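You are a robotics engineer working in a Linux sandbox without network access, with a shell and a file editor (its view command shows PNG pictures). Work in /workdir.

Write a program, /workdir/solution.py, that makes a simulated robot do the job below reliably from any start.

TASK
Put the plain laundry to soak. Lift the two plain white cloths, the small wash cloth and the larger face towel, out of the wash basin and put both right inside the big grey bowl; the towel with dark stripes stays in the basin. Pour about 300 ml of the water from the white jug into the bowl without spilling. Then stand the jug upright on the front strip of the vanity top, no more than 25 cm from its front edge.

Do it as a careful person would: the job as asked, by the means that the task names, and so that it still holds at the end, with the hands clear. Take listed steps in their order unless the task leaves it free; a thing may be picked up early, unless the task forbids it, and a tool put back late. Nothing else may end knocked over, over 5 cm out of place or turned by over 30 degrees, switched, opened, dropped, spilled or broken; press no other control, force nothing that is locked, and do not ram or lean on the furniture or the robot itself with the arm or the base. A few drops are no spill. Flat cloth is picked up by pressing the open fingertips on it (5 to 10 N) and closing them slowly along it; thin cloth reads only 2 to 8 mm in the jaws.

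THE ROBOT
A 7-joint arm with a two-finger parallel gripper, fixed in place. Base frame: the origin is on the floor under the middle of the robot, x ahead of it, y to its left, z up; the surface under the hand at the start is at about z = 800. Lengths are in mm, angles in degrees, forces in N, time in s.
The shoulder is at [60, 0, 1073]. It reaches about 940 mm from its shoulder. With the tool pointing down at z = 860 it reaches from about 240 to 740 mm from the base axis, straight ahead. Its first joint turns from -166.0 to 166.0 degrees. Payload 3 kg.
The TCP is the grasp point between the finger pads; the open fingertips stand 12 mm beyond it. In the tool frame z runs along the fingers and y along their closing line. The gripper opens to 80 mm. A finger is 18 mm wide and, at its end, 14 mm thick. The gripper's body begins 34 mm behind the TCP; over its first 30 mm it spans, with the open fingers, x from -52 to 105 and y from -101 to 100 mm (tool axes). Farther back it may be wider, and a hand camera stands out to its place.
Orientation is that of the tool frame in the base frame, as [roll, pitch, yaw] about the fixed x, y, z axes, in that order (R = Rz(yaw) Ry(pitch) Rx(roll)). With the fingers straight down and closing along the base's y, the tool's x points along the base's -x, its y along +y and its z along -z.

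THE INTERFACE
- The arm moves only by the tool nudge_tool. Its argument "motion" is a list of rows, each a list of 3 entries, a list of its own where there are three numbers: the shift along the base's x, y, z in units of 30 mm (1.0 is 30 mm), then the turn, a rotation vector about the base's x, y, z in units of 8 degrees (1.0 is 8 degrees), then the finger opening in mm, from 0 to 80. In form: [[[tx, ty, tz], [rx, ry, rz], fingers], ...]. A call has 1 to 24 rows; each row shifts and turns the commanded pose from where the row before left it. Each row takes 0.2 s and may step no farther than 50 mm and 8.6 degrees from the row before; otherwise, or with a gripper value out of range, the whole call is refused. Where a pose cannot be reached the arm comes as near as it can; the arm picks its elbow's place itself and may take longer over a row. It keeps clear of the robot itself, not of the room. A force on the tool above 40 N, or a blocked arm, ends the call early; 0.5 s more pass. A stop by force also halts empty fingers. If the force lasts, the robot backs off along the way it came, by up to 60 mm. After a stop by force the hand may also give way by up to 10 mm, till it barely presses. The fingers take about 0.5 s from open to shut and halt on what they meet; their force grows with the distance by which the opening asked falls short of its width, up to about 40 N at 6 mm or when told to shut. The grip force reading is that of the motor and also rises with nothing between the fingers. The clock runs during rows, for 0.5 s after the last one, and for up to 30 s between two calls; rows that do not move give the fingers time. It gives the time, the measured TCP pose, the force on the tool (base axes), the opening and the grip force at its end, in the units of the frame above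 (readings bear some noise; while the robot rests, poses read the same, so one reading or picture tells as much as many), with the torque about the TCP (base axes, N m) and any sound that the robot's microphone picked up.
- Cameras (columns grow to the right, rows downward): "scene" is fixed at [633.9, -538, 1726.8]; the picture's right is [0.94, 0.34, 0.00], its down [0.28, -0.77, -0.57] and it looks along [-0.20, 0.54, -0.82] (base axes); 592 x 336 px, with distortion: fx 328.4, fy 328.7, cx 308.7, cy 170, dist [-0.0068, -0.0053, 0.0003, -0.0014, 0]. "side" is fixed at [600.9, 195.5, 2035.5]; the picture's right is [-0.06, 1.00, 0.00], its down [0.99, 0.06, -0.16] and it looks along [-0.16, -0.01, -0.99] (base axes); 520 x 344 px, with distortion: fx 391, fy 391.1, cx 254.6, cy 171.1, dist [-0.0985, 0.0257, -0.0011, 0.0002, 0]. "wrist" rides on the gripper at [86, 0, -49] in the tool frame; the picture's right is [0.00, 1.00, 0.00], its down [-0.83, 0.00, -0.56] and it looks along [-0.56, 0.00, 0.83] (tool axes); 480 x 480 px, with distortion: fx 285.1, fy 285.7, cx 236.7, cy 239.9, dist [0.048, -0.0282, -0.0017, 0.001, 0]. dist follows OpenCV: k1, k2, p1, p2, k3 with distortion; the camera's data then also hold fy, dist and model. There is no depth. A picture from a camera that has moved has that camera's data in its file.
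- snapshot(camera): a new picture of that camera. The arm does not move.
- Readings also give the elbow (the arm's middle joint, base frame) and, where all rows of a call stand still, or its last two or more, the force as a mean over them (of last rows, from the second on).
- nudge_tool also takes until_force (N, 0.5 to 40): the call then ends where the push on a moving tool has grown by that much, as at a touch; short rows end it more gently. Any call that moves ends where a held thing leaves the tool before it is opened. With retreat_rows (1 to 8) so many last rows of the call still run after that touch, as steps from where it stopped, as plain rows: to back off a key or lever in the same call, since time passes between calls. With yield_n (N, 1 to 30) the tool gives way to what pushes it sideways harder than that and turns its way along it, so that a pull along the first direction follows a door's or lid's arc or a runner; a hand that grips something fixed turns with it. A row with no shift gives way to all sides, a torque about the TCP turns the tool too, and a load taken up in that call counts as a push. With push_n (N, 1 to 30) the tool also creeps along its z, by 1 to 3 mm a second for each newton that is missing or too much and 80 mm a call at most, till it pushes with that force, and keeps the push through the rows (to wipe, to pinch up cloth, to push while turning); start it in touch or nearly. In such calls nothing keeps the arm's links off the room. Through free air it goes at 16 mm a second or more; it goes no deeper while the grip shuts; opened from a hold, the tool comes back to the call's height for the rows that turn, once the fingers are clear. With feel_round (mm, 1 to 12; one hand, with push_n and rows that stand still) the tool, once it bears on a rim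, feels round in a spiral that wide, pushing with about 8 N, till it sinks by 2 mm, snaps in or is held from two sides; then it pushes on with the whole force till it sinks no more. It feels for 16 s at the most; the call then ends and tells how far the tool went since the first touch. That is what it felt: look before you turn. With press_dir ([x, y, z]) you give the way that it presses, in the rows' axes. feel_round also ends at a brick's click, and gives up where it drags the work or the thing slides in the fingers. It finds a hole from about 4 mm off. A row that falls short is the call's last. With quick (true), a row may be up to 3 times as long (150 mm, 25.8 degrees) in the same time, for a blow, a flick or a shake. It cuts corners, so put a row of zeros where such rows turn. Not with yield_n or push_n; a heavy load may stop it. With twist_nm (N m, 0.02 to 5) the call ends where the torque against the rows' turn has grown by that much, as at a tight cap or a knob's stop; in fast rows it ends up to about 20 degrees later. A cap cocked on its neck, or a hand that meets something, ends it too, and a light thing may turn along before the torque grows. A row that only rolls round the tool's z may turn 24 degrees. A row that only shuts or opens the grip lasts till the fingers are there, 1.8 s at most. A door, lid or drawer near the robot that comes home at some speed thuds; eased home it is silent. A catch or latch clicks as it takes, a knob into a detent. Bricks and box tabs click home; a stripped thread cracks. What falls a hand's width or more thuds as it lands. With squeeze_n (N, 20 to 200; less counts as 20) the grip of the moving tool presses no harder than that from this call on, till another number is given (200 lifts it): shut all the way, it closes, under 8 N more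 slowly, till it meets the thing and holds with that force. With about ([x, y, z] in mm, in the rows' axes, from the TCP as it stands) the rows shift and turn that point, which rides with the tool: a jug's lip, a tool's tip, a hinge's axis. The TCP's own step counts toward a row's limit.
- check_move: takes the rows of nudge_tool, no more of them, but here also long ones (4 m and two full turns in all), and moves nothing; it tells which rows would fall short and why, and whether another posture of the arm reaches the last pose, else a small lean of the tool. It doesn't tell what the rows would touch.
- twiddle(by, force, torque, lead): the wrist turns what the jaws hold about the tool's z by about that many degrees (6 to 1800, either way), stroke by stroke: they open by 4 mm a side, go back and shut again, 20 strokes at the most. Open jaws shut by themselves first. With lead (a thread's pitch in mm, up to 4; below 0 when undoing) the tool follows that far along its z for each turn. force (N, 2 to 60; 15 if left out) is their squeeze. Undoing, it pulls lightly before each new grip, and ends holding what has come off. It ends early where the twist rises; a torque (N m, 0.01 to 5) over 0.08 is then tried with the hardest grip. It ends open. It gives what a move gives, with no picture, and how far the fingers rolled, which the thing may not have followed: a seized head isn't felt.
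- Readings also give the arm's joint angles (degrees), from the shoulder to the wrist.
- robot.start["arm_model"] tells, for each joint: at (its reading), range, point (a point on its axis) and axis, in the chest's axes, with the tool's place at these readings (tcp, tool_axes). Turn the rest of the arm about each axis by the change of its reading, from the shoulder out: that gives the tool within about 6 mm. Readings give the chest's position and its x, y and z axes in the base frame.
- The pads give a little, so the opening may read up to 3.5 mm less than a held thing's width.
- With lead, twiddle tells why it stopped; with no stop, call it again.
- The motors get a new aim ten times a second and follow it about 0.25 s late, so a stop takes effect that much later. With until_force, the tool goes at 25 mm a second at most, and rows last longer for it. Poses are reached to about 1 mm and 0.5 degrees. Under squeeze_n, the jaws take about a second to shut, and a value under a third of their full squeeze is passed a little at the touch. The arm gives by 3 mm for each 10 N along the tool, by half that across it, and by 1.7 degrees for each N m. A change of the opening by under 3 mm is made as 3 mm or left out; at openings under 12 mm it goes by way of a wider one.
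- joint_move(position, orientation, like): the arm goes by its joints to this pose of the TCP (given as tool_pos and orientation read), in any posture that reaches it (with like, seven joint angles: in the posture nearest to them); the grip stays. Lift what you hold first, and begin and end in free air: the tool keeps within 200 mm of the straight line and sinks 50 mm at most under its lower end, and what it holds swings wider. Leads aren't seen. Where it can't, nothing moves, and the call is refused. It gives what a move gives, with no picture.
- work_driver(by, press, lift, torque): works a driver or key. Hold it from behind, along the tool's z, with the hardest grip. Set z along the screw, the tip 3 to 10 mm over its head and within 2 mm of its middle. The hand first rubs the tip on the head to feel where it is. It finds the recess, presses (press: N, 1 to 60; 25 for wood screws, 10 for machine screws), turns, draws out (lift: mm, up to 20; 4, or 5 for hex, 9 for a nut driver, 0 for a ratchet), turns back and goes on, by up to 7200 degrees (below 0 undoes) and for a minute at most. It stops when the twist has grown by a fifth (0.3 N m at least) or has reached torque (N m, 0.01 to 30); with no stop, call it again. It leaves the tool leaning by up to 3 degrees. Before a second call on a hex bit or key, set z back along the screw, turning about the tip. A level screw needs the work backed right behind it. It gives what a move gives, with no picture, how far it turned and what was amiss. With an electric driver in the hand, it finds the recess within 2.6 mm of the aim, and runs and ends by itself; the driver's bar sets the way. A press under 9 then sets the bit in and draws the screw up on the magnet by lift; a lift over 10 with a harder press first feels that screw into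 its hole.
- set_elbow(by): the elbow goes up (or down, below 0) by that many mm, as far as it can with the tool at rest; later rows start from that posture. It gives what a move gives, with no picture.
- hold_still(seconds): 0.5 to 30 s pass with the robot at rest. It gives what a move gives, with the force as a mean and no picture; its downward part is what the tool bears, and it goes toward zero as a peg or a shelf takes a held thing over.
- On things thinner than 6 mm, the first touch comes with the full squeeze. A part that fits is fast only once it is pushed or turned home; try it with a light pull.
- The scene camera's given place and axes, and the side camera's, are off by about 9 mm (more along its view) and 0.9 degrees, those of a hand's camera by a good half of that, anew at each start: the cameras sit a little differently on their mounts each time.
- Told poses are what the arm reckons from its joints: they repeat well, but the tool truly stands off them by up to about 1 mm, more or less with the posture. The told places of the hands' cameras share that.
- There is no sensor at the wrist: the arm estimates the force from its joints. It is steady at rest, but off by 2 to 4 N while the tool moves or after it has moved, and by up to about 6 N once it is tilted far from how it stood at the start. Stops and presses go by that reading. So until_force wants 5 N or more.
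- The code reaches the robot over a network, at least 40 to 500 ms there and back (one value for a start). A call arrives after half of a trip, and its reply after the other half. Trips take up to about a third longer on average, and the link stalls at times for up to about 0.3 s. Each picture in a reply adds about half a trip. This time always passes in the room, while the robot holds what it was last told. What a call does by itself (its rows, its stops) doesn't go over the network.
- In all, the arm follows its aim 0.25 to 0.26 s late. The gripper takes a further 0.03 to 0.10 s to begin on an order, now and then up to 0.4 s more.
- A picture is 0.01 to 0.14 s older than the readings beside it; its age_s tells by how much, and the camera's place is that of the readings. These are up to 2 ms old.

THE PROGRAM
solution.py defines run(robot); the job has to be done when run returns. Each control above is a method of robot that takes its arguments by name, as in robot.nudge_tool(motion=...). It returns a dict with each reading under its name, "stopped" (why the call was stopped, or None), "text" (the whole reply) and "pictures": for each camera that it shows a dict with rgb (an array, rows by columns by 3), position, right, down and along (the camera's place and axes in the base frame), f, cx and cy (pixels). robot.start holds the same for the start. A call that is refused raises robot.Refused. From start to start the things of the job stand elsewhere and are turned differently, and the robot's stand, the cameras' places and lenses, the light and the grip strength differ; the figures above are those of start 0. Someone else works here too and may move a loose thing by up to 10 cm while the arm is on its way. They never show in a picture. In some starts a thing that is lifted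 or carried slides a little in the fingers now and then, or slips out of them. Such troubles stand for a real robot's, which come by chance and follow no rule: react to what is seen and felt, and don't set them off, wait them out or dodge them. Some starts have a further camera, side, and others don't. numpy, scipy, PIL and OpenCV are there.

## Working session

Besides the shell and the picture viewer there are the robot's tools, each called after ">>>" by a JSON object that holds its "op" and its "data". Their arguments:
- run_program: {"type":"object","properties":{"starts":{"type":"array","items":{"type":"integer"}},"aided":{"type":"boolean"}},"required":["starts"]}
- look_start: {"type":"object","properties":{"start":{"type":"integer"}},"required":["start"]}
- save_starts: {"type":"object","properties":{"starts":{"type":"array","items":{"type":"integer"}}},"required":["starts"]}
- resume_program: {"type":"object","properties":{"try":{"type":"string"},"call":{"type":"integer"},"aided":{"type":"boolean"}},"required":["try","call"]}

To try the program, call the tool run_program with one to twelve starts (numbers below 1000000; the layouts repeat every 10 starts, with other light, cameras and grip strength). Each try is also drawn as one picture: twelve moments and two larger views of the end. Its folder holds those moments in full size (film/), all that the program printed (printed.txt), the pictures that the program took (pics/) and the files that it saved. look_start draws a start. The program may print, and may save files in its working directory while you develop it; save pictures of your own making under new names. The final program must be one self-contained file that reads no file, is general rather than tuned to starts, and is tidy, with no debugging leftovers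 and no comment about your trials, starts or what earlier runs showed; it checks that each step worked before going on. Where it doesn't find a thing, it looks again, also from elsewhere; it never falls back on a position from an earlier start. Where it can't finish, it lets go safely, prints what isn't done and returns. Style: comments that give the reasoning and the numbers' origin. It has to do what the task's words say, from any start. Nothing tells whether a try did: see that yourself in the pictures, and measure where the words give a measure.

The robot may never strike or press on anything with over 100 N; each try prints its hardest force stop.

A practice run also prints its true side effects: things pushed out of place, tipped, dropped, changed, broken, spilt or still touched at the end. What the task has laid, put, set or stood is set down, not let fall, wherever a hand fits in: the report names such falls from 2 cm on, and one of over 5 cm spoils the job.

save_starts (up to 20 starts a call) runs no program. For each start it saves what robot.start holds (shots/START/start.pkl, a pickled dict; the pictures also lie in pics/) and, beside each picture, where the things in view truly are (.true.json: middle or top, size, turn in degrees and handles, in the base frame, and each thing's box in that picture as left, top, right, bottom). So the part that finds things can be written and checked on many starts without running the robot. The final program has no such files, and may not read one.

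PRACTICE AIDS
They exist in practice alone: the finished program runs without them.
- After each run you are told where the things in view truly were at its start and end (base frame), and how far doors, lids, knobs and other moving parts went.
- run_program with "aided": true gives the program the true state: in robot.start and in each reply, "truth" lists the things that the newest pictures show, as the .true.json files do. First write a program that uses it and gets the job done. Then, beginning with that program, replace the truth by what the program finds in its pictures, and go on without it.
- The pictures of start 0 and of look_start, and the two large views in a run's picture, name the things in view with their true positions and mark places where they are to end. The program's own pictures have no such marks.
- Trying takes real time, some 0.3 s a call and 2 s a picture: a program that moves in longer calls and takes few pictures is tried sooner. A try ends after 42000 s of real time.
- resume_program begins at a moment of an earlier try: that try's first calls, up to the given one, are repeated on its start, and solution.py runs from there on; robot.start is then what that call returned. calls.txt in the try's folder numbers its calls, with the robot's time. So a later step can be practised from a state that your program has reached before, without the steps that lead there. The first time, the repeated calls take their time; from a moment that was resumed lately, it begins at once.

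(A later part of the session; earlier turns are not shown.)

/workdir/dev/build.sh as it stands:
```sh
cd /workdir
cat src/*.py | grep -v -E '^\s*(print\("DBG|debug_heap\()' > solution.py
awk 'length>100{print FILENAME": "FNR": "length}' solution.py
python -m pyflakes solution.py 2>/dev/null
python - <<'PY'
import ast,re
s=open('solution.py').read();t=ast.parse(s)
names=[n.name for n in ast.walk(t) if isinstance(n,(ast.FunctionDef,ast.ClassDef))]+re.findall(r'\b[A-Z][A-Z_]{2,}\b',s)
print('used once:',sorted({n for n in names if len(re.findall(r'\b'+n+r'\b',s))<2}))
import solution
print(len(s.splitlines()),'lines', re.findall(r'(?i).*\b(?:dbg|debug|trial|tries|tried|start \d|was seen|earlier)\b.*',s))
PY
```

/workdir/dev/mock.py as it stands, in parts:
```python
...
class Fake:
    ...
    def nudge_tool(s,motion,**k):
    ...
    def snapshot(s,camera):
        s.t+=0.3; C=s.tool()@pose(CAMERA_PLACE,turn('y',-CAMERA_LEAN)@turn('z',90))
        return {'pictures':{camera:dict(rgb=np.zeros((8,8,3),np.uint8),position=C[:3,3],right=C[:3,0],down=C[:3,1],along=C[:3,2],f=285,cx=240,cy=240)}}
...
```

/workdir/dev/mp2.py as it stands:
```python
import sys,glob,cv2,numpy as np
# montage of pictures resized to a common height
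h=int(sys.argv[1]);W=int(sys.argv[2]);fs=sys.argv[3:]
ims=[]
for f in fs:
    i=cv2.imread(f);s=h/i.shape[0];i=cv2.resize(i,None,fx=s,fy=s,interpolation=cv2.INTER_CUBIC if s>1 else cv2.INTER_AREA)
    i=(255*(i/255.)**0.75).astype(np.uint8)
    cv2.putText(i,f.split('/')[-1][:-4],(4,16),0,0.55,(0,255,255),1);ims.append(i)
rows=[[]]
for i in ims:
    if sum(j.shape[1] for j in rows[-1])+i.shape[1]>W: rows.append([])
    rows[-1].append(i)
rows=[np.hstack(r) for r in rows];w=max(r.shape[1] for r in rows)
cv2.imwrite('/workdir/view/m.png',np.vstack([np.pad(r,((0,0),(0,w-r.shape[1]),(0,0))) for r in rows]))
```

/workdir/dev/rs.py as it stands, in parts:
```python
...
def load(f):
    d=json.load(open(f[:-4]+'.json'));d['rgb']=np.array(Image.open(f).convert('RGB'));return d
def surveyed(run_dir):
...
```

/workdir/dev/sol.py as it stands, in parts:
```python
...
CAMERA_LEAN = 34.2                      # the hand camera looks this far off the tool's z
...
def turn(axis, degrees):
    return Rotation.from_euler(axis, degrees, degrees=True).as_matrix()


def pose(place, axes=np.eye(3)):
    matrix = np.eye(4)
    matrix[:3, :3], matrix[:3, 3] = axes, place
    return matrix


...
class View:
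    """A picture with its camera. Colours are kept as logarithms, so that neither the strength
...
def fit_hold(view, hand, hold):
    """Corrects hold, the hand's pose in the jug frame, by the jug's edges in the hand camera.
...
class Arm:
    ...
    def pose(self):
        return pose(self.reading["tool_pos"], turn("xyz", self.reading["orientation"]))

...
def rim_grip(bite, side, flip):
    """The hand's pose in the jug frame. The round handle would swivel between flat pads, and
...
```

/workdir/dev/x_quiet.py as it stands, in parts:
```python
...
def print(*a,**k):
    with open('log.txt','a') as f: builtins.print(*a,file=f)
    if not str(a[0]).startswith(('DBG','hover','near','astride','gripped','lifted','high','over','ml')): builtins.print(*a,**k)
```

View /workdir/runs/048_start131/film.png

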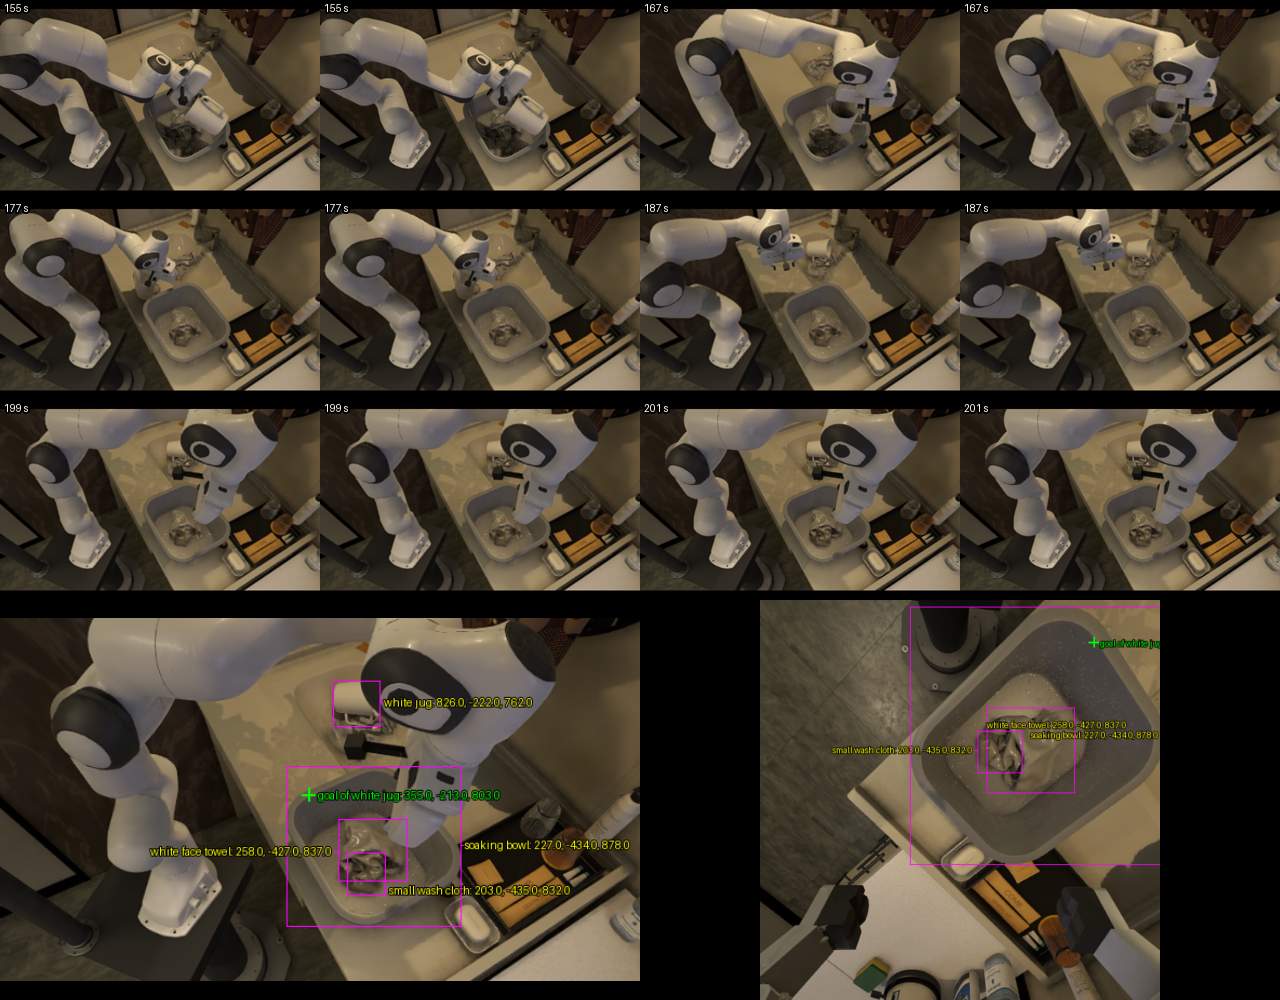

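```bash
cd /workdir && python - <<'E'
import cv2
i=cv2.imread('runs/048_start131/film/04_177s.png');print(i.shape)
h,w=i.shape[:2]
cv2.imwrite('/tmp/z.png',i[int(h*.1):int(h*.6),int(w*.33):int(w*.65)])
E
P=runs/048_start131/pics; python dev/mp2.py 480 1500 $P/114_wrist.png $P/117_wrist.png $P/119_wrist.png /tmp/z.png $P/126_wrist.png; ls -l --time-style=full-iso runs/048_start131/printed.txt; uptime
```

```text
(400, 640, 3)
-rw-r--r-- 1 agent agent 1746 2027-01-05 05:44:11.916844945 +0000 runs/048_start131/printed.txt
 05:57:35 up 1 day,  7:21,  0 users,  load average: 0.02, 0.05, 0.01
```

View /workdir/view/m.png

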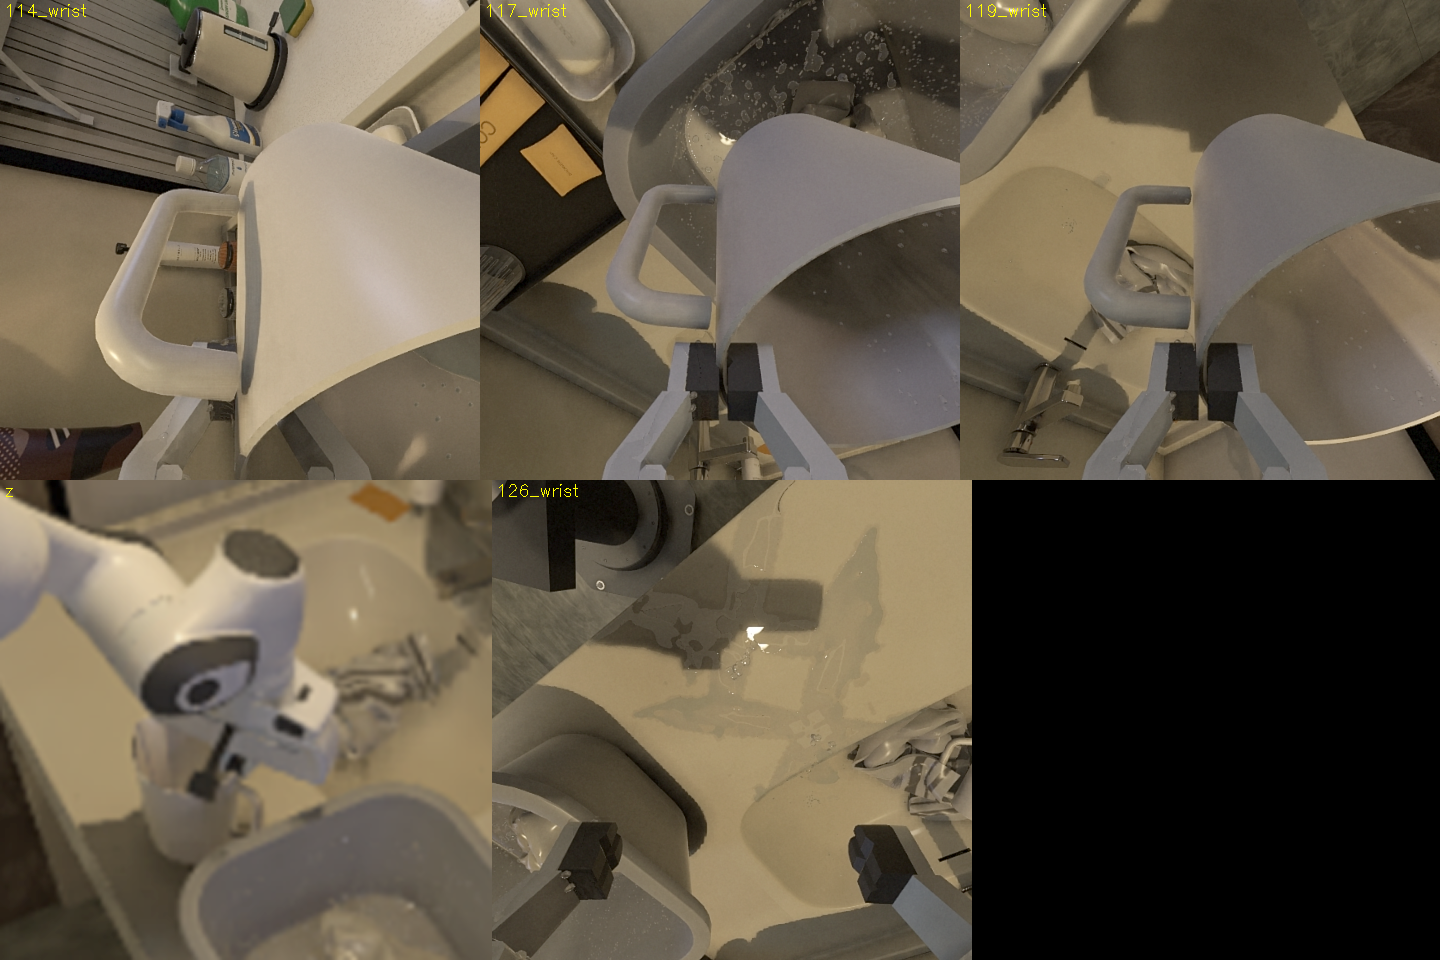

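```bash
cd /workdir && for d in 031_start71 032_start100 033_start23 033_start77 033_start100; do echo "== $d"; cat runs/$d/log.txt runs/$d/printed.txt 2>/dev/null | grep -v "DBG spot\|DBG rate\|DBG edge\|unwind" | cut -c1-190 | tail -22; done; cat dev/x_jug2.py dev/x_trace.py dev/probe_lift.py dev/probe_slow.py; ls -d runs/0{19,2?,3?}_* | tr '\n' ' '
```

```text
== 031_start71
DBG jug [ 385.81 -154.7   811.23] 75.0 [-1.18 -1.79 -3.25  0.06 -0.05 -0.56] share 0.6153846153846154 head 0.610261587837394 [np.float64(51.0), np.float64(52.0)]
The plain cloths are in the bowl, and the striped towel is still in the basin.
DBG jug [ 386.43 -155.31  810.77] 75.0 [-1.18 -1.79 -3.25  0.06 -0.05 -0.56] share 0.3516483516483517 head 0.6622240813787268 [np.float64(51.0), np.float64(52.0)]
DBG follow 0.8035778 [1. 0. 0.]
DBG plan 0 120.85012421992971 115.85012421992971
DBG hold [1.7 0.9] 0.78 4.6 34.4 59.8
DBG hold [0.3 0.5] 0.76 4.6 34.4 65.3
DBG follow 0.64569116 [3. 3. 0.]
DBG hold [0.4 0.3] 0.79 4.6 34.8 75.5
DBG tilt 15.23766830958419 15.502612245997112 15.479485777223001 75.5
DBG hold [0.2 0.2] 0.75 4.6 33.9 78.4
DBG hold [9.8 6.4] 0.82 3.9 31.3 83.6
DBG stop 89.0 stopped in row 7: the force on the tool changed by as much as was asked; the commanded pose now lies on the row's line, as far along as the tool got
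DBG down 0.7 [1.4, 0.4, -1.2] stopped in row 7: the force on the tool changed by as much as was asked; the commanded pose now lies on the row's line, as far along as the tool got
DBG jug [ 418.39 -128.16  812.26] 75.0 [-1.18 -1.79 -3.25  0.06 -0.05 -0.56] share 0.37362637362637363 head 0.6899025218895647 [np.float64(52.0), np.float64(50.0)]
304 of the jug's 376 ml are poured, and it stands 126 mm from the front edge.
The plain cloths are in the bowl, and the striped towel is still in the basin.
304 of the jug's 376 ml are poured, and it stands 126 mm from the front edge.
== 032_start100
The jug did not stay firm in the fingers; it is taken anew.
DBG stop 64.2 stopped in row 7: the force on the tool changed by as much as was asked; the commanded pose now lies on the row's line, as far along as the tool got
DBG down 0.7 [0.0, -2.3, -2.8] stopped in row 7: the force on the tool changed by as much as was asked; the commanded pose now lies on the row's line, as far along as the tool got
DBG jug [428.07 379.42 803.26] 51.0 [ 0.28 -2.14 -1.67  0.44 -0.3   0.21] share 0.6263736263736264 head 0.6020784523082157 [np.float64(55.5), np.float64(54.0)]
6 of the jug's 409 ml are poured, and it stands 178 mm from the front edge.
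DBG follow 0.87023693 [0. 3. 0.]
DBG plan 0 59.03140797117215 50.03140797117215
DBG hold [0.8 1.6] 0.73 4.6 21.5 89.5
DBG hold [9.7 7.5] 0.75 3.8 17.2 95.3
DBG follow 0.5311616 [0. 1. 0.]
DBG hold [3.3 2.7] 0.84 2.9 21.4 108.1
DBG tilt 46.90564447212118 46.90205305756191 45.41887679765767 108.1
DBG hold [2.9 2.7] 0.75 2.9 21.3 111.8
DBG hold [1.2 0.2] 0.76 2.9 21.6 117.6
DBG stop 122.8 stopped in row 7: the force on the tool changed by as much as was asked; the commanded pose now lies on the row's line, as far along as the tool got
DBG down -0.1 [-0.4, -1.7, -5.0] stopped in row 7: the force on the tool changed by as much as was asked; the commanded pose now lies on the row's line, as far along as the tool got
DBG jug [373.3  376.94 802.72] 52.0 [ 0.28 -2.14 -1.67  0.44 -0.3   0.21] share 0.7032967032967034 head 0.6987461009415903 [np.float64(55.5), np.float64(55.0)]
302 of the jug's 409 ml are poured, and it stands 124 mm from the front edge.
The plain cloths are in the bowl, and the striped towel is still in the basin.
The jug did not stay firm in the fingers; it is taken anew.
6 of the jug's 409 ml are poured, and it stands 178 mm from the front edge.
302 of the jug's 409 ml are poured, and it stands 124 mm from the front edge.
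== 033_start23
The jug did not stay firm in the fingers; it is taken anew.
DBG stop 60.8 stopped in row 7: the force on the tool changed by as much as was asked; the commanded pose now lies on the row's line, as far along as the tool got
DBG down 1.7 [0.2, 0.0, -2.0] stopped in row 7: the force on the tool changed by as much as was asked; the commanded pose now lies on the row's line, as far along as the tool got
DBG jug [359.6  145.06 803.79] -90.0 [-5.61  0.33 -7.2  -0.    0.48 -0.21] share 0.6593406593406593 head 0.6834053897646111 [np.float64(54.0), np.float64(55.5)]
0 of the jug's 403 ml are poured, and it stands 86 mm from the front edge.
DBG follow 0.91674054 [0. 0. 0.]
DBG plan 3 278.01095430034826 -91.98904569965174
DBG hold [1.  1.3] 0.85 4.6 20.1 84.1
DBG hold [9.8 7.2] 0.79 3.4 20.1 88.8
DBG follow 0.75050354 [0. 0. 0.]
DBG hold [0.4 1.2] 0.82 3.4 20.0 101.9
DBG tilt 47.25472846712487 47.44350724534281 46.29030761328942 101.9
DBG hold [0.8 0.3] 0.81 3.4 19.6 105.5
DBG hold [0.5 0.3] 0.87 3.4 19.9 109.6
DBG stop 115.0 stopped in row 8: the force on the tool changed by as much as was asked; the commanded pose now lies on the row's line, as far along as the tool got
DBG down 0.8 [-0.2, -0.6, -2.0] stopped in row 8: the force on the tool changed by as much as was asked; the commanded pose now lies on the row's line, as far along as the tool got
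DBG jug [396.27 145.95 803.84] -91.0 [-5.61  0.33 -7.2  -0.    0.48 -0.21] share 0.5604395604395604 head 0.6337750917269636 [np.float64(55.0), np.float64(55.0)]
298 of the jug's 403 ml are poured, and it stands 123 mm from the front edge.
The plain cloths are in the bowl, and the striped towel is still in the basin.
The jug did not stay firm in the fingers; it is taken anew.
0 of the jug's 403 ml are poured, and it stands 86 mm from the front edge.
298 of the jug's 403 ml are poured, and it stands 123 mm from the front edge.
== 033_start77
The jug did not stay firm in the fingers; it is taken anew.
DBG stop 59.6 stopped in row 7: the force on the tool changed by as much as was asked; the commanded pose now lies on the row's line, as far along as the tool got
DBG down 2.3 [1.5, -0.1, -3.4] stopped in row 7: the force on the tool changed by as much as was asked; the commanded pose now lies on the row's line, as far along as the tool got
DBG jug [175.6  526.06 791.36] -27.0 [ 1.38  0.29  4.7  -0.76 -0.02  0.08] share 0.5714285714285714 head 0.6459809631514296 [np.float64(53.5), np.float64(54.0)]
-4 of the jug's 391 ml are poured, and it stands 229 mm from the front edge.
DBG follow 0.8961493 [0. 0. 0.]
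DBG plan 1 288.29959280484974 -78.70040719515028
DBG hold [0.9 1.5] 0.65 4.7 22.0 85.7
DBG hold [4.6 1.8] 0.71 4.7 22.2 90.0
DBG follow 0.78696793 [0. 0. 0.]
DBG hold [0.9 0.9] 0.67 4.5 22.4 102.7
DBG tilt 47.951107246671 47.93116391603127 47.98244037619131 102.7
DBG hold [0.2 0.1] 0.69 4.7 21.9 106.5
DBG hold [1.5 1. ] 0.71 4.7 22.2 110.8
DBG stop 116.2 stopped in row 8: the force on the tool changed by as much as was asked; the commanded pose now lies on the row's line, as far along as the tool got
DBG down -0.7 [1.1, 0.0, -3.8] stopped in row 8: the force on the tool changed by as much as was asked; the commanded pose now lies on the row's line, as far along as the tool got
DBG jug [110.11 443.79 791.18] -28.0 [ 1.38  0.29  4.7  -0.76 -0.02  0.08] share 0.6263736263736264 head 0.6395392942924818 [np.float64(53.5), np.float64(53.0)]
300 of the jug's 391 ml are poured, and it stands 124 mm from the front edge.
The plain cloths are in the bowl, and the striped towel is still in the basin.
The jug did not stay firm in the fingers; it is taken anew.
-4 of the jug's 391 ml are poured, and it stands 229 mm from the front edge.
300 of the jug's 391 ml are poured, and it stands 124 mm from the front edge.
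== 033_start100
DBG jug [429.1  378.67 803.4 ] 49.0 [-0.46 -2.21 -2.27  0.4  -0.12  0.25] share 0.5384615384615384 head 0.7419993701209309 [np.float64(54.5), np.float64(54.5)]
The plain cloths are in the bowl, and the striped towel is still in the basin.
DBG jug [428.54 378.59 803.51] 50.0 [-0.46 -2.21 -2.27  0.4  -0.12  0.25] share 0.6043956043956044 head 0.6542756573437603 [np.float64(55.5), np.float64(55.5)]
DBG follow 0.87254393 [0. 3. 0.]
DBG plan 0 58.914630290974365 48.91463029097437
DBG hold [1.5 0.8] 0.74 4.6 25.7 58.2
DBG hold [1.1 0.6] 0.71 4.6 26.2 64.9
DBG follow 0.5432141 [ 0. -2.  0.]
DBG hold [0.4 0.4] 0.78 4.6 43.4 78.9
DBG tilt 46.90564447212118 46.626348013459854 46.44635321278145 78.9
DBG hold [1.  0.3] 0.69 4.6 43.5 82.9
DBG hold [4.9 1.1] 0.73 4.6 43.4 88.9
DBG stop 94.2 stopped in row 7: the force on the tool changed by as much as was asked; the commanded pose now lies on the row's line, as far along as the tool got
DBG down 0.6 [0.0, -1.5, -4.1] stopped in row 7: the force on the tool changed by as much as was asked; the commanded pose now lies on the row's line, as far along as the tool got
DBG jug [375.28 376.89 803.06] 51.0 [-0.46 -2.21 -2.27  0.4  -0.12  0.25] share 0.7032967032967034 head 0.7119781421204677 [np.float64(56.0), np.float64(56.0)]
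296 of the jug's 409 ml are poured, and it stands 126 mm from the front edge.
The plain cloths are in the bowl, and the striped towel is still in the basin.
296 of the jug's 409 ml are poured, and it stands 126 mm from the front edge.
AT_TILT=[a*0.2 for a in AT_TILT]
_t=tilt_over_bowl;_m=measure_jug;_p=[0]
def tilt_over_bowl(*a):
    r=_t(*a);_p[0]+=r[1];return r
def measure_jug(*a,**k): return _m(*a,**k)-300*_p[0]
def move_laundry(arm): pass
_run=run
def run(robot):
    import traceback
    try: _run(robot)
    except Exception as e:
        print('DBG',traceback.format_exc()); print('FAILED',repr(e))
def run(robot):
    print('START', robot.start['text'][:700])
    r = robot.nudge_tool(motion=[[[0, 0, 22.6 / 30], [0, 0, 0], 0.0]] * 7)
    print('LIFT', r['text'][:900])
    robot.snapshot(camera='wrist'); robot.snapshot(camera='scene')
    r = robot.hold_still(seconds=0.5)
    print('REST', r['text'][:700])
    robot.snapshot(camera='wrist')
def run(robot):
    r = robot.nudge_tool(motion=[[[0, 0, 7 / 30], [0, 0, 0], 0.0]] * 22)
    print('LIFT', {k: r[k] for k in ('time', 'tool_pos', 'wrist_force', 'ft_torque', 'width', 'grasp_force', 'stopped')}, r['text'].splitlines()[-1])
    robot.snapshot(camera='wrist'); robot.snapshot(camera='scene')
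    r = robot.hold_still(seconds=0.5)
    print('REST', {k: r[k] for k in ('time', 'tool_pos', 'wrist_force', 'ft_torque', 'width', 'grasp_force', 'stopped')})
runs/019_start105 runs/020_start103 runs/021_start103 runs/022_start105 runs/023_start103 runs/024_start103 runs/025_start103 runs/026_start105 runs/027_start103 runs/028_start105 runs/029_start103 runs/030_start105 runs/031_start100 runs/031_start102 runs/031_start103 runs/031_start105 runs/031_start23 runs/031_start70 runs/031_start71 runs/031_start74 runs/031_start76 runs/031_start77 runs/031_start78 runs/031_start79 runs/032_start100 runs/032_start102 runs/032_start23 runs/032_start77 runs/033_start100 runs/033_start102 runs/033_start23 runs/033_start71 runs/033_start77 runs/033_start78 runs/034_start102 runs/034_start23 runs/034_start77 runs/035_start110 runs/035_start111 runs/035_start112 runs/035_start113 runs/035_start114 runs/035_start115 runs/035_start116 runs/035_start117 runs/035_start118 runs/035_start119 runs/036_start120 runs/036_start121 runs/036_start122 runs/036_start123 runs/036_start124 runs/036_start125 runs/036_start126 runs/036_start127 runs/036_start128 runs/036_start129 runs/037_start124 runs/039_start124 
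```

```bash
cd /workdir && cat > dev/probe_open.py <<'E'
import time
def run(robot):
    def show(name, r, cams=("wrist",)):
        print(name, time.strftime("%H:%M"), {k: r.get(k) for k in ("time", "tool_pos", "orientation", "wrist_force", "ft_torque", "width", "grasp_force", "stopped")})
        for cam in cams:
            p = robot.snapshot(camera=cam)
        j = [t for t in p.get("truth", []) if "jug" in t["name"]]
        print("   ", j)
        return j and j[0].get("tilt", 0) < 20
    show("start", robot.start, ("scene", "wrist"))
    for name, rows in (("open12", [[[0, 0, 0], [0, 0, 0], 12.0]]), ("open36", [[[0, 0, 0], [0, 0, 0], 36.0]]),
                       ("rise", [[[0, 0, 0.6], [0, 0, 0], 36.0]] * 3)):
        if not show(name, robot.nudge_tool(motion=rows)):
            return
E
cp dev/probe_open.py solution.py
```

```text
(no output)
```

>>> {"op": "resume_program", "data": {"try": "048_start131", "call": 98, "aided": true}}

```text
start 131: the program ran to its end; ended at 182 s after 8 calls; force stops 0; side effects: none; picture: runs/049_start131/film.png
truly, at the start (base frame, mm): small wash cloth middle [675.0, -417.0, 719.0], its own corners [[582.0, -475.0, 762.0], [671.0, -484.0, 726.0], [739.0, -328.0, 698.0], [768.0, -349.0, 697.0]], 26% lying open; soaking bowl middle [227.0, -433.0, 878.0], turned -132.0 degrees; white face towel middle [699.0, -374.0, 726.0], its own corners [[813.0, -407.0, 760.0], [752.0, -329.0, 709.0], [583.0, -298.0, 723.0], [635.0, -263.0, 715.0]], 21% lying open; white jug middle [380.0, -174.0, 876.0], turned -106.0 degrees
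truly, at the end (base frame, mm): small wash cloth middle [203.0, -435.0, 832.0], its own corners [[161.0, -442.0, 809.0], [226.0, -474.0, 842.0], [207.0, -409.0, 820.0], [228.0, -432.0, 809.0]], 17% lying open; soaking bowl middle [227.0, -433.0, 878.0], turned -132.0 degrees; white face towel middle [258.0, -426.0, 837.0], its own corners [[221.0, -467.0, 815.0], [240.0, -388.0, 823.0], [276.0, -402.0, 839.0], [171.0, -385.0, 820.0]], 17% lying open; white jug middle [389.0, -178.0, 876.0], turned -105.0 degrees; front strip of the vanity top top [355.0, -213.0, 803.0], turned -132.0 degrees
truly, parts that move: dryer switch slides from 0 (shut) to 12 (open) mm: -0 at the start, -0 to -0 on the way, -0 at the end; tap lever turns from 0 (shut) to 25 (open) degrees: -0 at the start, -0 to -0 on the way, -0 at the end; tap swivel turns from -45 (shut) to 45 (open) degrees: 31 at the start, 31 to 31 on the way, 31 at the end
start 07:41 {'time': 176.9, 'tool_pos': [393.3, -220.7, 951.9], 'orientation': [173.8, -1.4, 177.0], 'wrist_force': [0.9, -1.6, -0.2], 'ft_torque': [0.11, 0.29, 0.12], 'width': 2.6, 'grasp_force': 24.8, 'stopped': "stopped in row 7: the force on the tool changed by as much as was asked; the commanded pose now lies on the row's line, as far along as the tool got"}
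    [{'name': 'white jug', 'centre': [389.0, -180.0, 877.0], 'size': [161.0, 120.0, 145.0], 'yaw': -104.0, 'tilt': 2, 'foot_top_z': [801.0, 952.0]}]
open12 07:48 {'time': 178.9, 'tool_pos': [393.0, -219.6, 952.1], 'orientation': [174.3, -1.2, 176.9], 'wrist_force': [1.3, 0.0, -0.9], 'ft_torque': [0.05, 0.29, 0.04], 'width': 11.8, 'grasp_force': 0.0, 'stopped': None}
    [{'name': 'white jug', 'centre': [389.0, -178.0, 876.0], 'size': [161.0, 120.0, 145.0], 'yaw': -105.0, 'tilt': 0, 'foot_top_z': [803.0, 948.0]}]
open36 07:53 {'time': 180.2, 'tool_pos': [393.0, -219.6, 952.1], 'orientation': [174.3, -1.2, 176.9], 'wrist_force': [1.4, -0.1, -0.9], 'ft_torque': [0.04, 0.29, 0.04], 'width': 35.8, 'grasp_force': 0.0, 'stopped': None}
    [{'name': 'white jug', 'centre': [389.0, -178.0, 876.0], 'size': [161.0, 120.0, 145.0], 'yaw': -105.0, 'tilt': 0, 'foot_top_z': [803.0, 948.0]}]
rise 07:58 {'time': 181.7, 'tool_pos': [392.8, -220.0, 1005.8], 'orientation': [174.3, -1.2, 176.9], 'wrist_force': [0.8, -0.1, -1.1], 'ft_torque': [-0.08, 0.27, -0.07], 'width': 35.8, 'grasp_force': 0.0, 'stopped': None}
    [{'name': 'white jug', 'centre': [389.0, -178.0, 876.0], 'size': [161.0, 120.0, 145.0], 'yaw': -105.0, 'tilt': 0, 'foot_top_z': [803.0, 948.0]}]
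```

```bash
cd /workdir && cat > dev/probe_open2.py <<'E'
import time
def run(robot):
    def show(name, r):
        print(name, time.strftime("%H:%M"), {k: r.get(k) for k in ("time", "tool_pos", "orientation", "wrist_force", "ft_torque", "width", "grasp_force", "stopped")}, [l for l in r["text"].splitlines() if "sound" in l or "heard" in l])
        j = [t for t in robot.snapshot(camera="wrist").get("truth", []) if "jug" in t["name"]]
        print("   ", j)
        return j and j[0].get("tilt", 0) < 10
    if show("open36", robot.nudge_tool(motion=[[[0, 0, 0], [0, 0, 0], 36.0]], squeeze_n=200.0)):
        show("rise", robot.nudge_tool(motion=[[[0, 0, 0.6], [0, 0, 0], 36.0]] * 5))
E
cp dev/probe_open2.py solution.py
```

```text
(no output)
```

>>> {"op": "resume_program", "data": {"try": "048_start131", "call": 98, "aided": true}}

```text
start 131: the program ran to its end; ended at 178 s after 2 calls; force stops 0; side effects: jug is still touched; picture: runs/050_start131/film.png
truly, at the start (base frame, mm): small wash cloth middle [675.0, -417.0, 719.0], its own corners [[582.0, -475.0, 762.0], [671.0, -484.0, 726.0], [739.0, -328.0, 698.0], [768.0, -349.0, 697.0]], 26% lying open; soaking bowl middle [227.0, -433.0, 878.0], turned -132.0 degrees; white face towel middle [699.0, -374.0, 726.0], its own corners [[813.0, -407.0, 760.0], [752.0, -329.0, 709.0], [583.0, -298.0, 723.0], [635.0, -263.0, 715.0]], 21% lying open; white jug middle [380.0, -174.0, 876.0], turned -106.0 degrees
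truly, at the end (base frame, mm): small wash cloth middle [203.0, -435.0, 832.0], its own corners [[161.0, -442.0, 809.0], [226.0, -474.0, 842.0], [207.0, -409.0, 820.0], [228.0, -432.0, 809.0]], 17% lying open; soaking bowl middle [227.0, -433.0, 878.0], turned -132.0 degrees; white face towel middle [258.0, -426.0, 837.0], its own corners [[221.0, -467.0, 815.0], [240.0, -388.0, 823.0], [276.0, -402.0, 839.0], [171.0, -385.0, 820.0]], 17% lying open; white jug middle [387.0, -198.0, 885.0], turned -124.0 degrees; front strip of the vanity top top [355.0, -213.0, 803.0], turned -132.0 degrees; striped hand towel middle [751.0, -253.0, 710.0], its own corners [[841.0, -332.0, 720.0], [799.0, -355.0, 708.0], [865.0, -260.0, 714.0], [792.0, -214.0, 724.0]], 18% lying open
open36 08:26 {'time': 177.9, 'tool_pos': [393.1, -219.8, 951.9], 'orientation': [174.3, -1.2, 176.9], 'wrist_force': [1.0, -1.3, -1.6], 'ft_torque': [0.14, 0.22, 0.03], 'width': 35.8, 'grasp_force': 0.1, 'stopped': None} []
    [{'name': 'white jug', 'centre': [404.0, -198.0, 902.0], 'size': [161.0, 120.0, 145.0], 'yaw': -130.0, 'tilt': 16, 'foot_top_z': [805.0, 999.0]}]
```

```bash
cd /workdir; bash dev/build.sh
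```

```text
used once: ['INTER_CUBIC', 'INTER_NEAREST', 'TM_CCORR']
1515 lines ['            with suppress(self.robot.Refused):      # then it is tried again at the next look', '    # From 10 mm over the rim on, a touch can only mean that the jug is not where it was seen.']
```

```bash
cd /workdir/dev && cat > u2.py <<'E'
from rs import *
for s in (0,1,2,130,131):
    st=pickle.load(open(f'/workdir/shots/{s}/start.pkl','rb'))
    T=pose(st['tool_pos'],turn('xyz',st['orientation']));C=np.linalg.inv(T)@View(st['pictures']['wrist']).told
    print(s,C[:3,3],Rotation.from_matrix(C[:3,:3]@(turn('y',-CAMERA_LEAN)@turn('z',90)).T).as_rotvec(degrees=True))
E
python u2.py; time python rs.py ../runs/018_start* ../runs/031_start* ../runs/032_start* ../runs/033_start* ../runs/034_start* | cut -c1-100
```

```text
0 [ 86.   -0.4 -49.4] [ 0.07 -0.   -0.01]
1 [ 86.    -0.55 -49.3 ] [0.02 0.01 0.11]
2 [ 86.1  -0.7 -49.2] [-0.02 -0.03 -0.03]
130 [ 86.2  -0.5 -49.2] [0.02 0.05 0.01]
131 [ 86.   -0.7 -49.2] [-0.01 -0.09 -0.07]
../runs/018_start100 [-0.26 -2.43 -2.22  0.38 -0.19  0.43]
../runs/018_start101 [-1.39 -0.11  3.54 -0.    0.42 -0.13]
../runs/018_start102 [-2.17 -1.78  6.09  0.58  0.39  0.21]
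../runs/018_start103 [ 2.38 -2.77  6.3  -0.22  0.07  0.12]
../runs/018_start104 [-1.53 -0.69 -8.62 -0.59 -0.14 -0.39]
../runs/018_start105 [  5.04   2.27 -10.89   0.11   0.5   -0.8 ]
../runs/018_start106 [ 3.34 -0.94 -3.29 -0.22 -0.29  0.12]
../runs/018_start107 [-5.15 -1.48 -1.49 -0.06 -0.14 -0.08]
../runs/018_start108 [-2.71  4.32  4.74  0.39 -0.66  0.6 ]
../runs/018_start109 [-3.08 -1.73 -0.23 -0.19  0.04  0.19]
../runs/031_start100 [-0.09 -2.16 -1.86  0.42 -0.23  0.25]
../runs/031_start102 [-2.34 -1.88  6.42  0.59  0.42  0.25]
../runs/031_start103 [ 2.25 -2.73  6.12 -0.26  0.08  0.07]
../runs/031_start105 [  5.19   2.13 -10.53   0.07   0.46  -0.68]
../runs/031_start23 [-5.83  0.04 -6.92 -0.03  0.48 -0.11]
../runs/031_start70 [ 4.98 -3.14  0.69 -0.34 -0.37 -0.25]
../runs/031_start71 [-1.18 -1.79 -3.25  0.06 -0.05 -0.56]
../runs/031_start74 [ 0.74  4.38 -8.74 -0.44  0.27 -0.1 ]
../runs/031_start76 [-2.8  -1.09 -3.13  0.25  0.03  0.26]
../runs/031_start77 [ 1.89  0.6   4.42 -0.67 -0.18  0.01]
../runs/031_start78 [-0.93  3.77  5.57  0.49  0.51 -0.59]
../runs/031_start79 [-0.55 -1.86  1.93 -0.17  0.1   0.14]
../runs/032_start100 [ 0.28 -2.14 -1.67  0.44 -0.3   0.21]
../runs/032_start102 [-2.27 -1.65  5.94  0.58  0.4   0.28]
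../runs/032_start23 [-6.11 -0.31 -6.7  -0.11  0.55 -0.24]
../runs/032_start77 [ 1.54  0.09  5.12 -0.76 -0.08  0.21]
../runs/033_start100 [-0.46 -2.21 -2.27  0.4  -0.12  0.25]
../runs/033_start102 [-2.07 -2.04  6.15  0.54  0.4   0.46]
../runs/033_start23 [-5.61  0.33 -7.2  -0.    0.48 -0.21]
../runs/033_start71 [-1.1  -1.88 -3.    0.06 -0.11 -0.76]
../runs/033_start77 [ 1.38  0.29  4.7  -0.76 -0.02  0.08]
../runs/033_start78 [-1.24  3.64  5.94  0.46  0.55 -0.76]
../runs/034_start102 [-1.96 -1.87  6.35  0.59  0.33  0.36]
../runs/034_start23 [-5.47 -0.47 -6.67 -0.13  0.44 -0.  ]
../runs/034_start77 [ 1.37  0.2   4.74 -0.75 -0.03  0.24]
real	1m23.566s
user	2m33.949s
sys	0m3.043s
```

```bash
cd /workdir/dev && cat > u3.py <<'E'
from rs import *
import time
CAM=pose([86.05,-0.55,-49.25],turn('y',-CAMERA_LEAN)@turn('z',90))
def hand_of(v): return v.told@np.linalg.inv(CAM)
def coll(d):
    S=surveyed(d);out=[];grip=None
    for f in sorted(glob.glob(d+'/pics/*wrist.png')):
        j=json.load(open(f[:-4]+'.json'));j['rgb']=np.zeros((8,8,3),np.uint8);h=hand_of(View(j));z=h[2,3]-S['top'];lean=np.degrees(np.arccos(-h[2,2]))
        if 116<z<136 and abs(lean-3.35)<1.2:
            v=View(load(f),S['mount']);b=24 if z<126 else 14
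            (hold,sh),grip=max(((fit_hold(v,h,rim_grip(b,s,fl)),(b,s,fl)) for s in(1,-1) for fl in(1,-1)),key=lambda r:r[0][1])
            out.append((f,grip,'astride',S['mount']))
        elif grip and abs(h[2,1])>0.02 and z>140: out.append((f,grip,'held',S['mount']))
        else: grip=None
    return out
if __name__=='__main__':
    import multiprocessing as mp
    ds=sorted('/workdir/runs/'+os.path.basename(c)[:-4] for c in glob.glob('cache/*.pkl'))
    with mp.Pool() as p: res=sum(p.map(coll,ds,1),[])
    g={s:[r for r in res if f'043_start{s}' in r[0]][0] for s in(130,131)}
    for s,fs in((130,glob.glob('/workdir/runs/04[45]_start130/pics/*wrist.png')),(131,glob.glob('/workdir/runs/04[69]_start131/pics/*wrist.png')+sorted(glob.glob('/workdir/runs/048_start131/pics/*wrist.png'))[:3]+glob.glob('/workdir/runs/050_start131/pics/*wrist.png'))):
        res+=[(f,g[s][1],'extra',g[s][3]) for f in sorted(fs)]
    pickle.dump(res,open('holds.pkl','wb'))
    import collections;print(len(res),collections.Counter((r[1],r[2]) for r in res))
    v=View(load(res[1][0]),res[1][3]);t=time.process_time();fit_hold(v,hand_of(v),rim_grip(*res[1][1]));print(time.process_time()-t)
E
time python u3.py; cd ..; python dev/mp2.py 400 2000 runs/049_start131/pics/*wrist.png runs/050_start131/pics/*wrist.png
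```

```text
379 Counter({((24, 1, 1), 'held'): 121, ((24, 1, -1), 'held'): 100, ((24, -1, -1), 'held'): 64, ((24, 1, 1), 'astride'): 30, ((24, 1, -1), 'astride'): 26, ((24, -1, -1), 'astride'): 17, ((24, 1, 1), 'extra'): 14, ((24, -1, 1), 'held'): 4, ((24, -1, 1), 'astride'): 3})
0.1601840429999999
real	0m34.026s
user	1m1.902s
sys	0m0.358s
```

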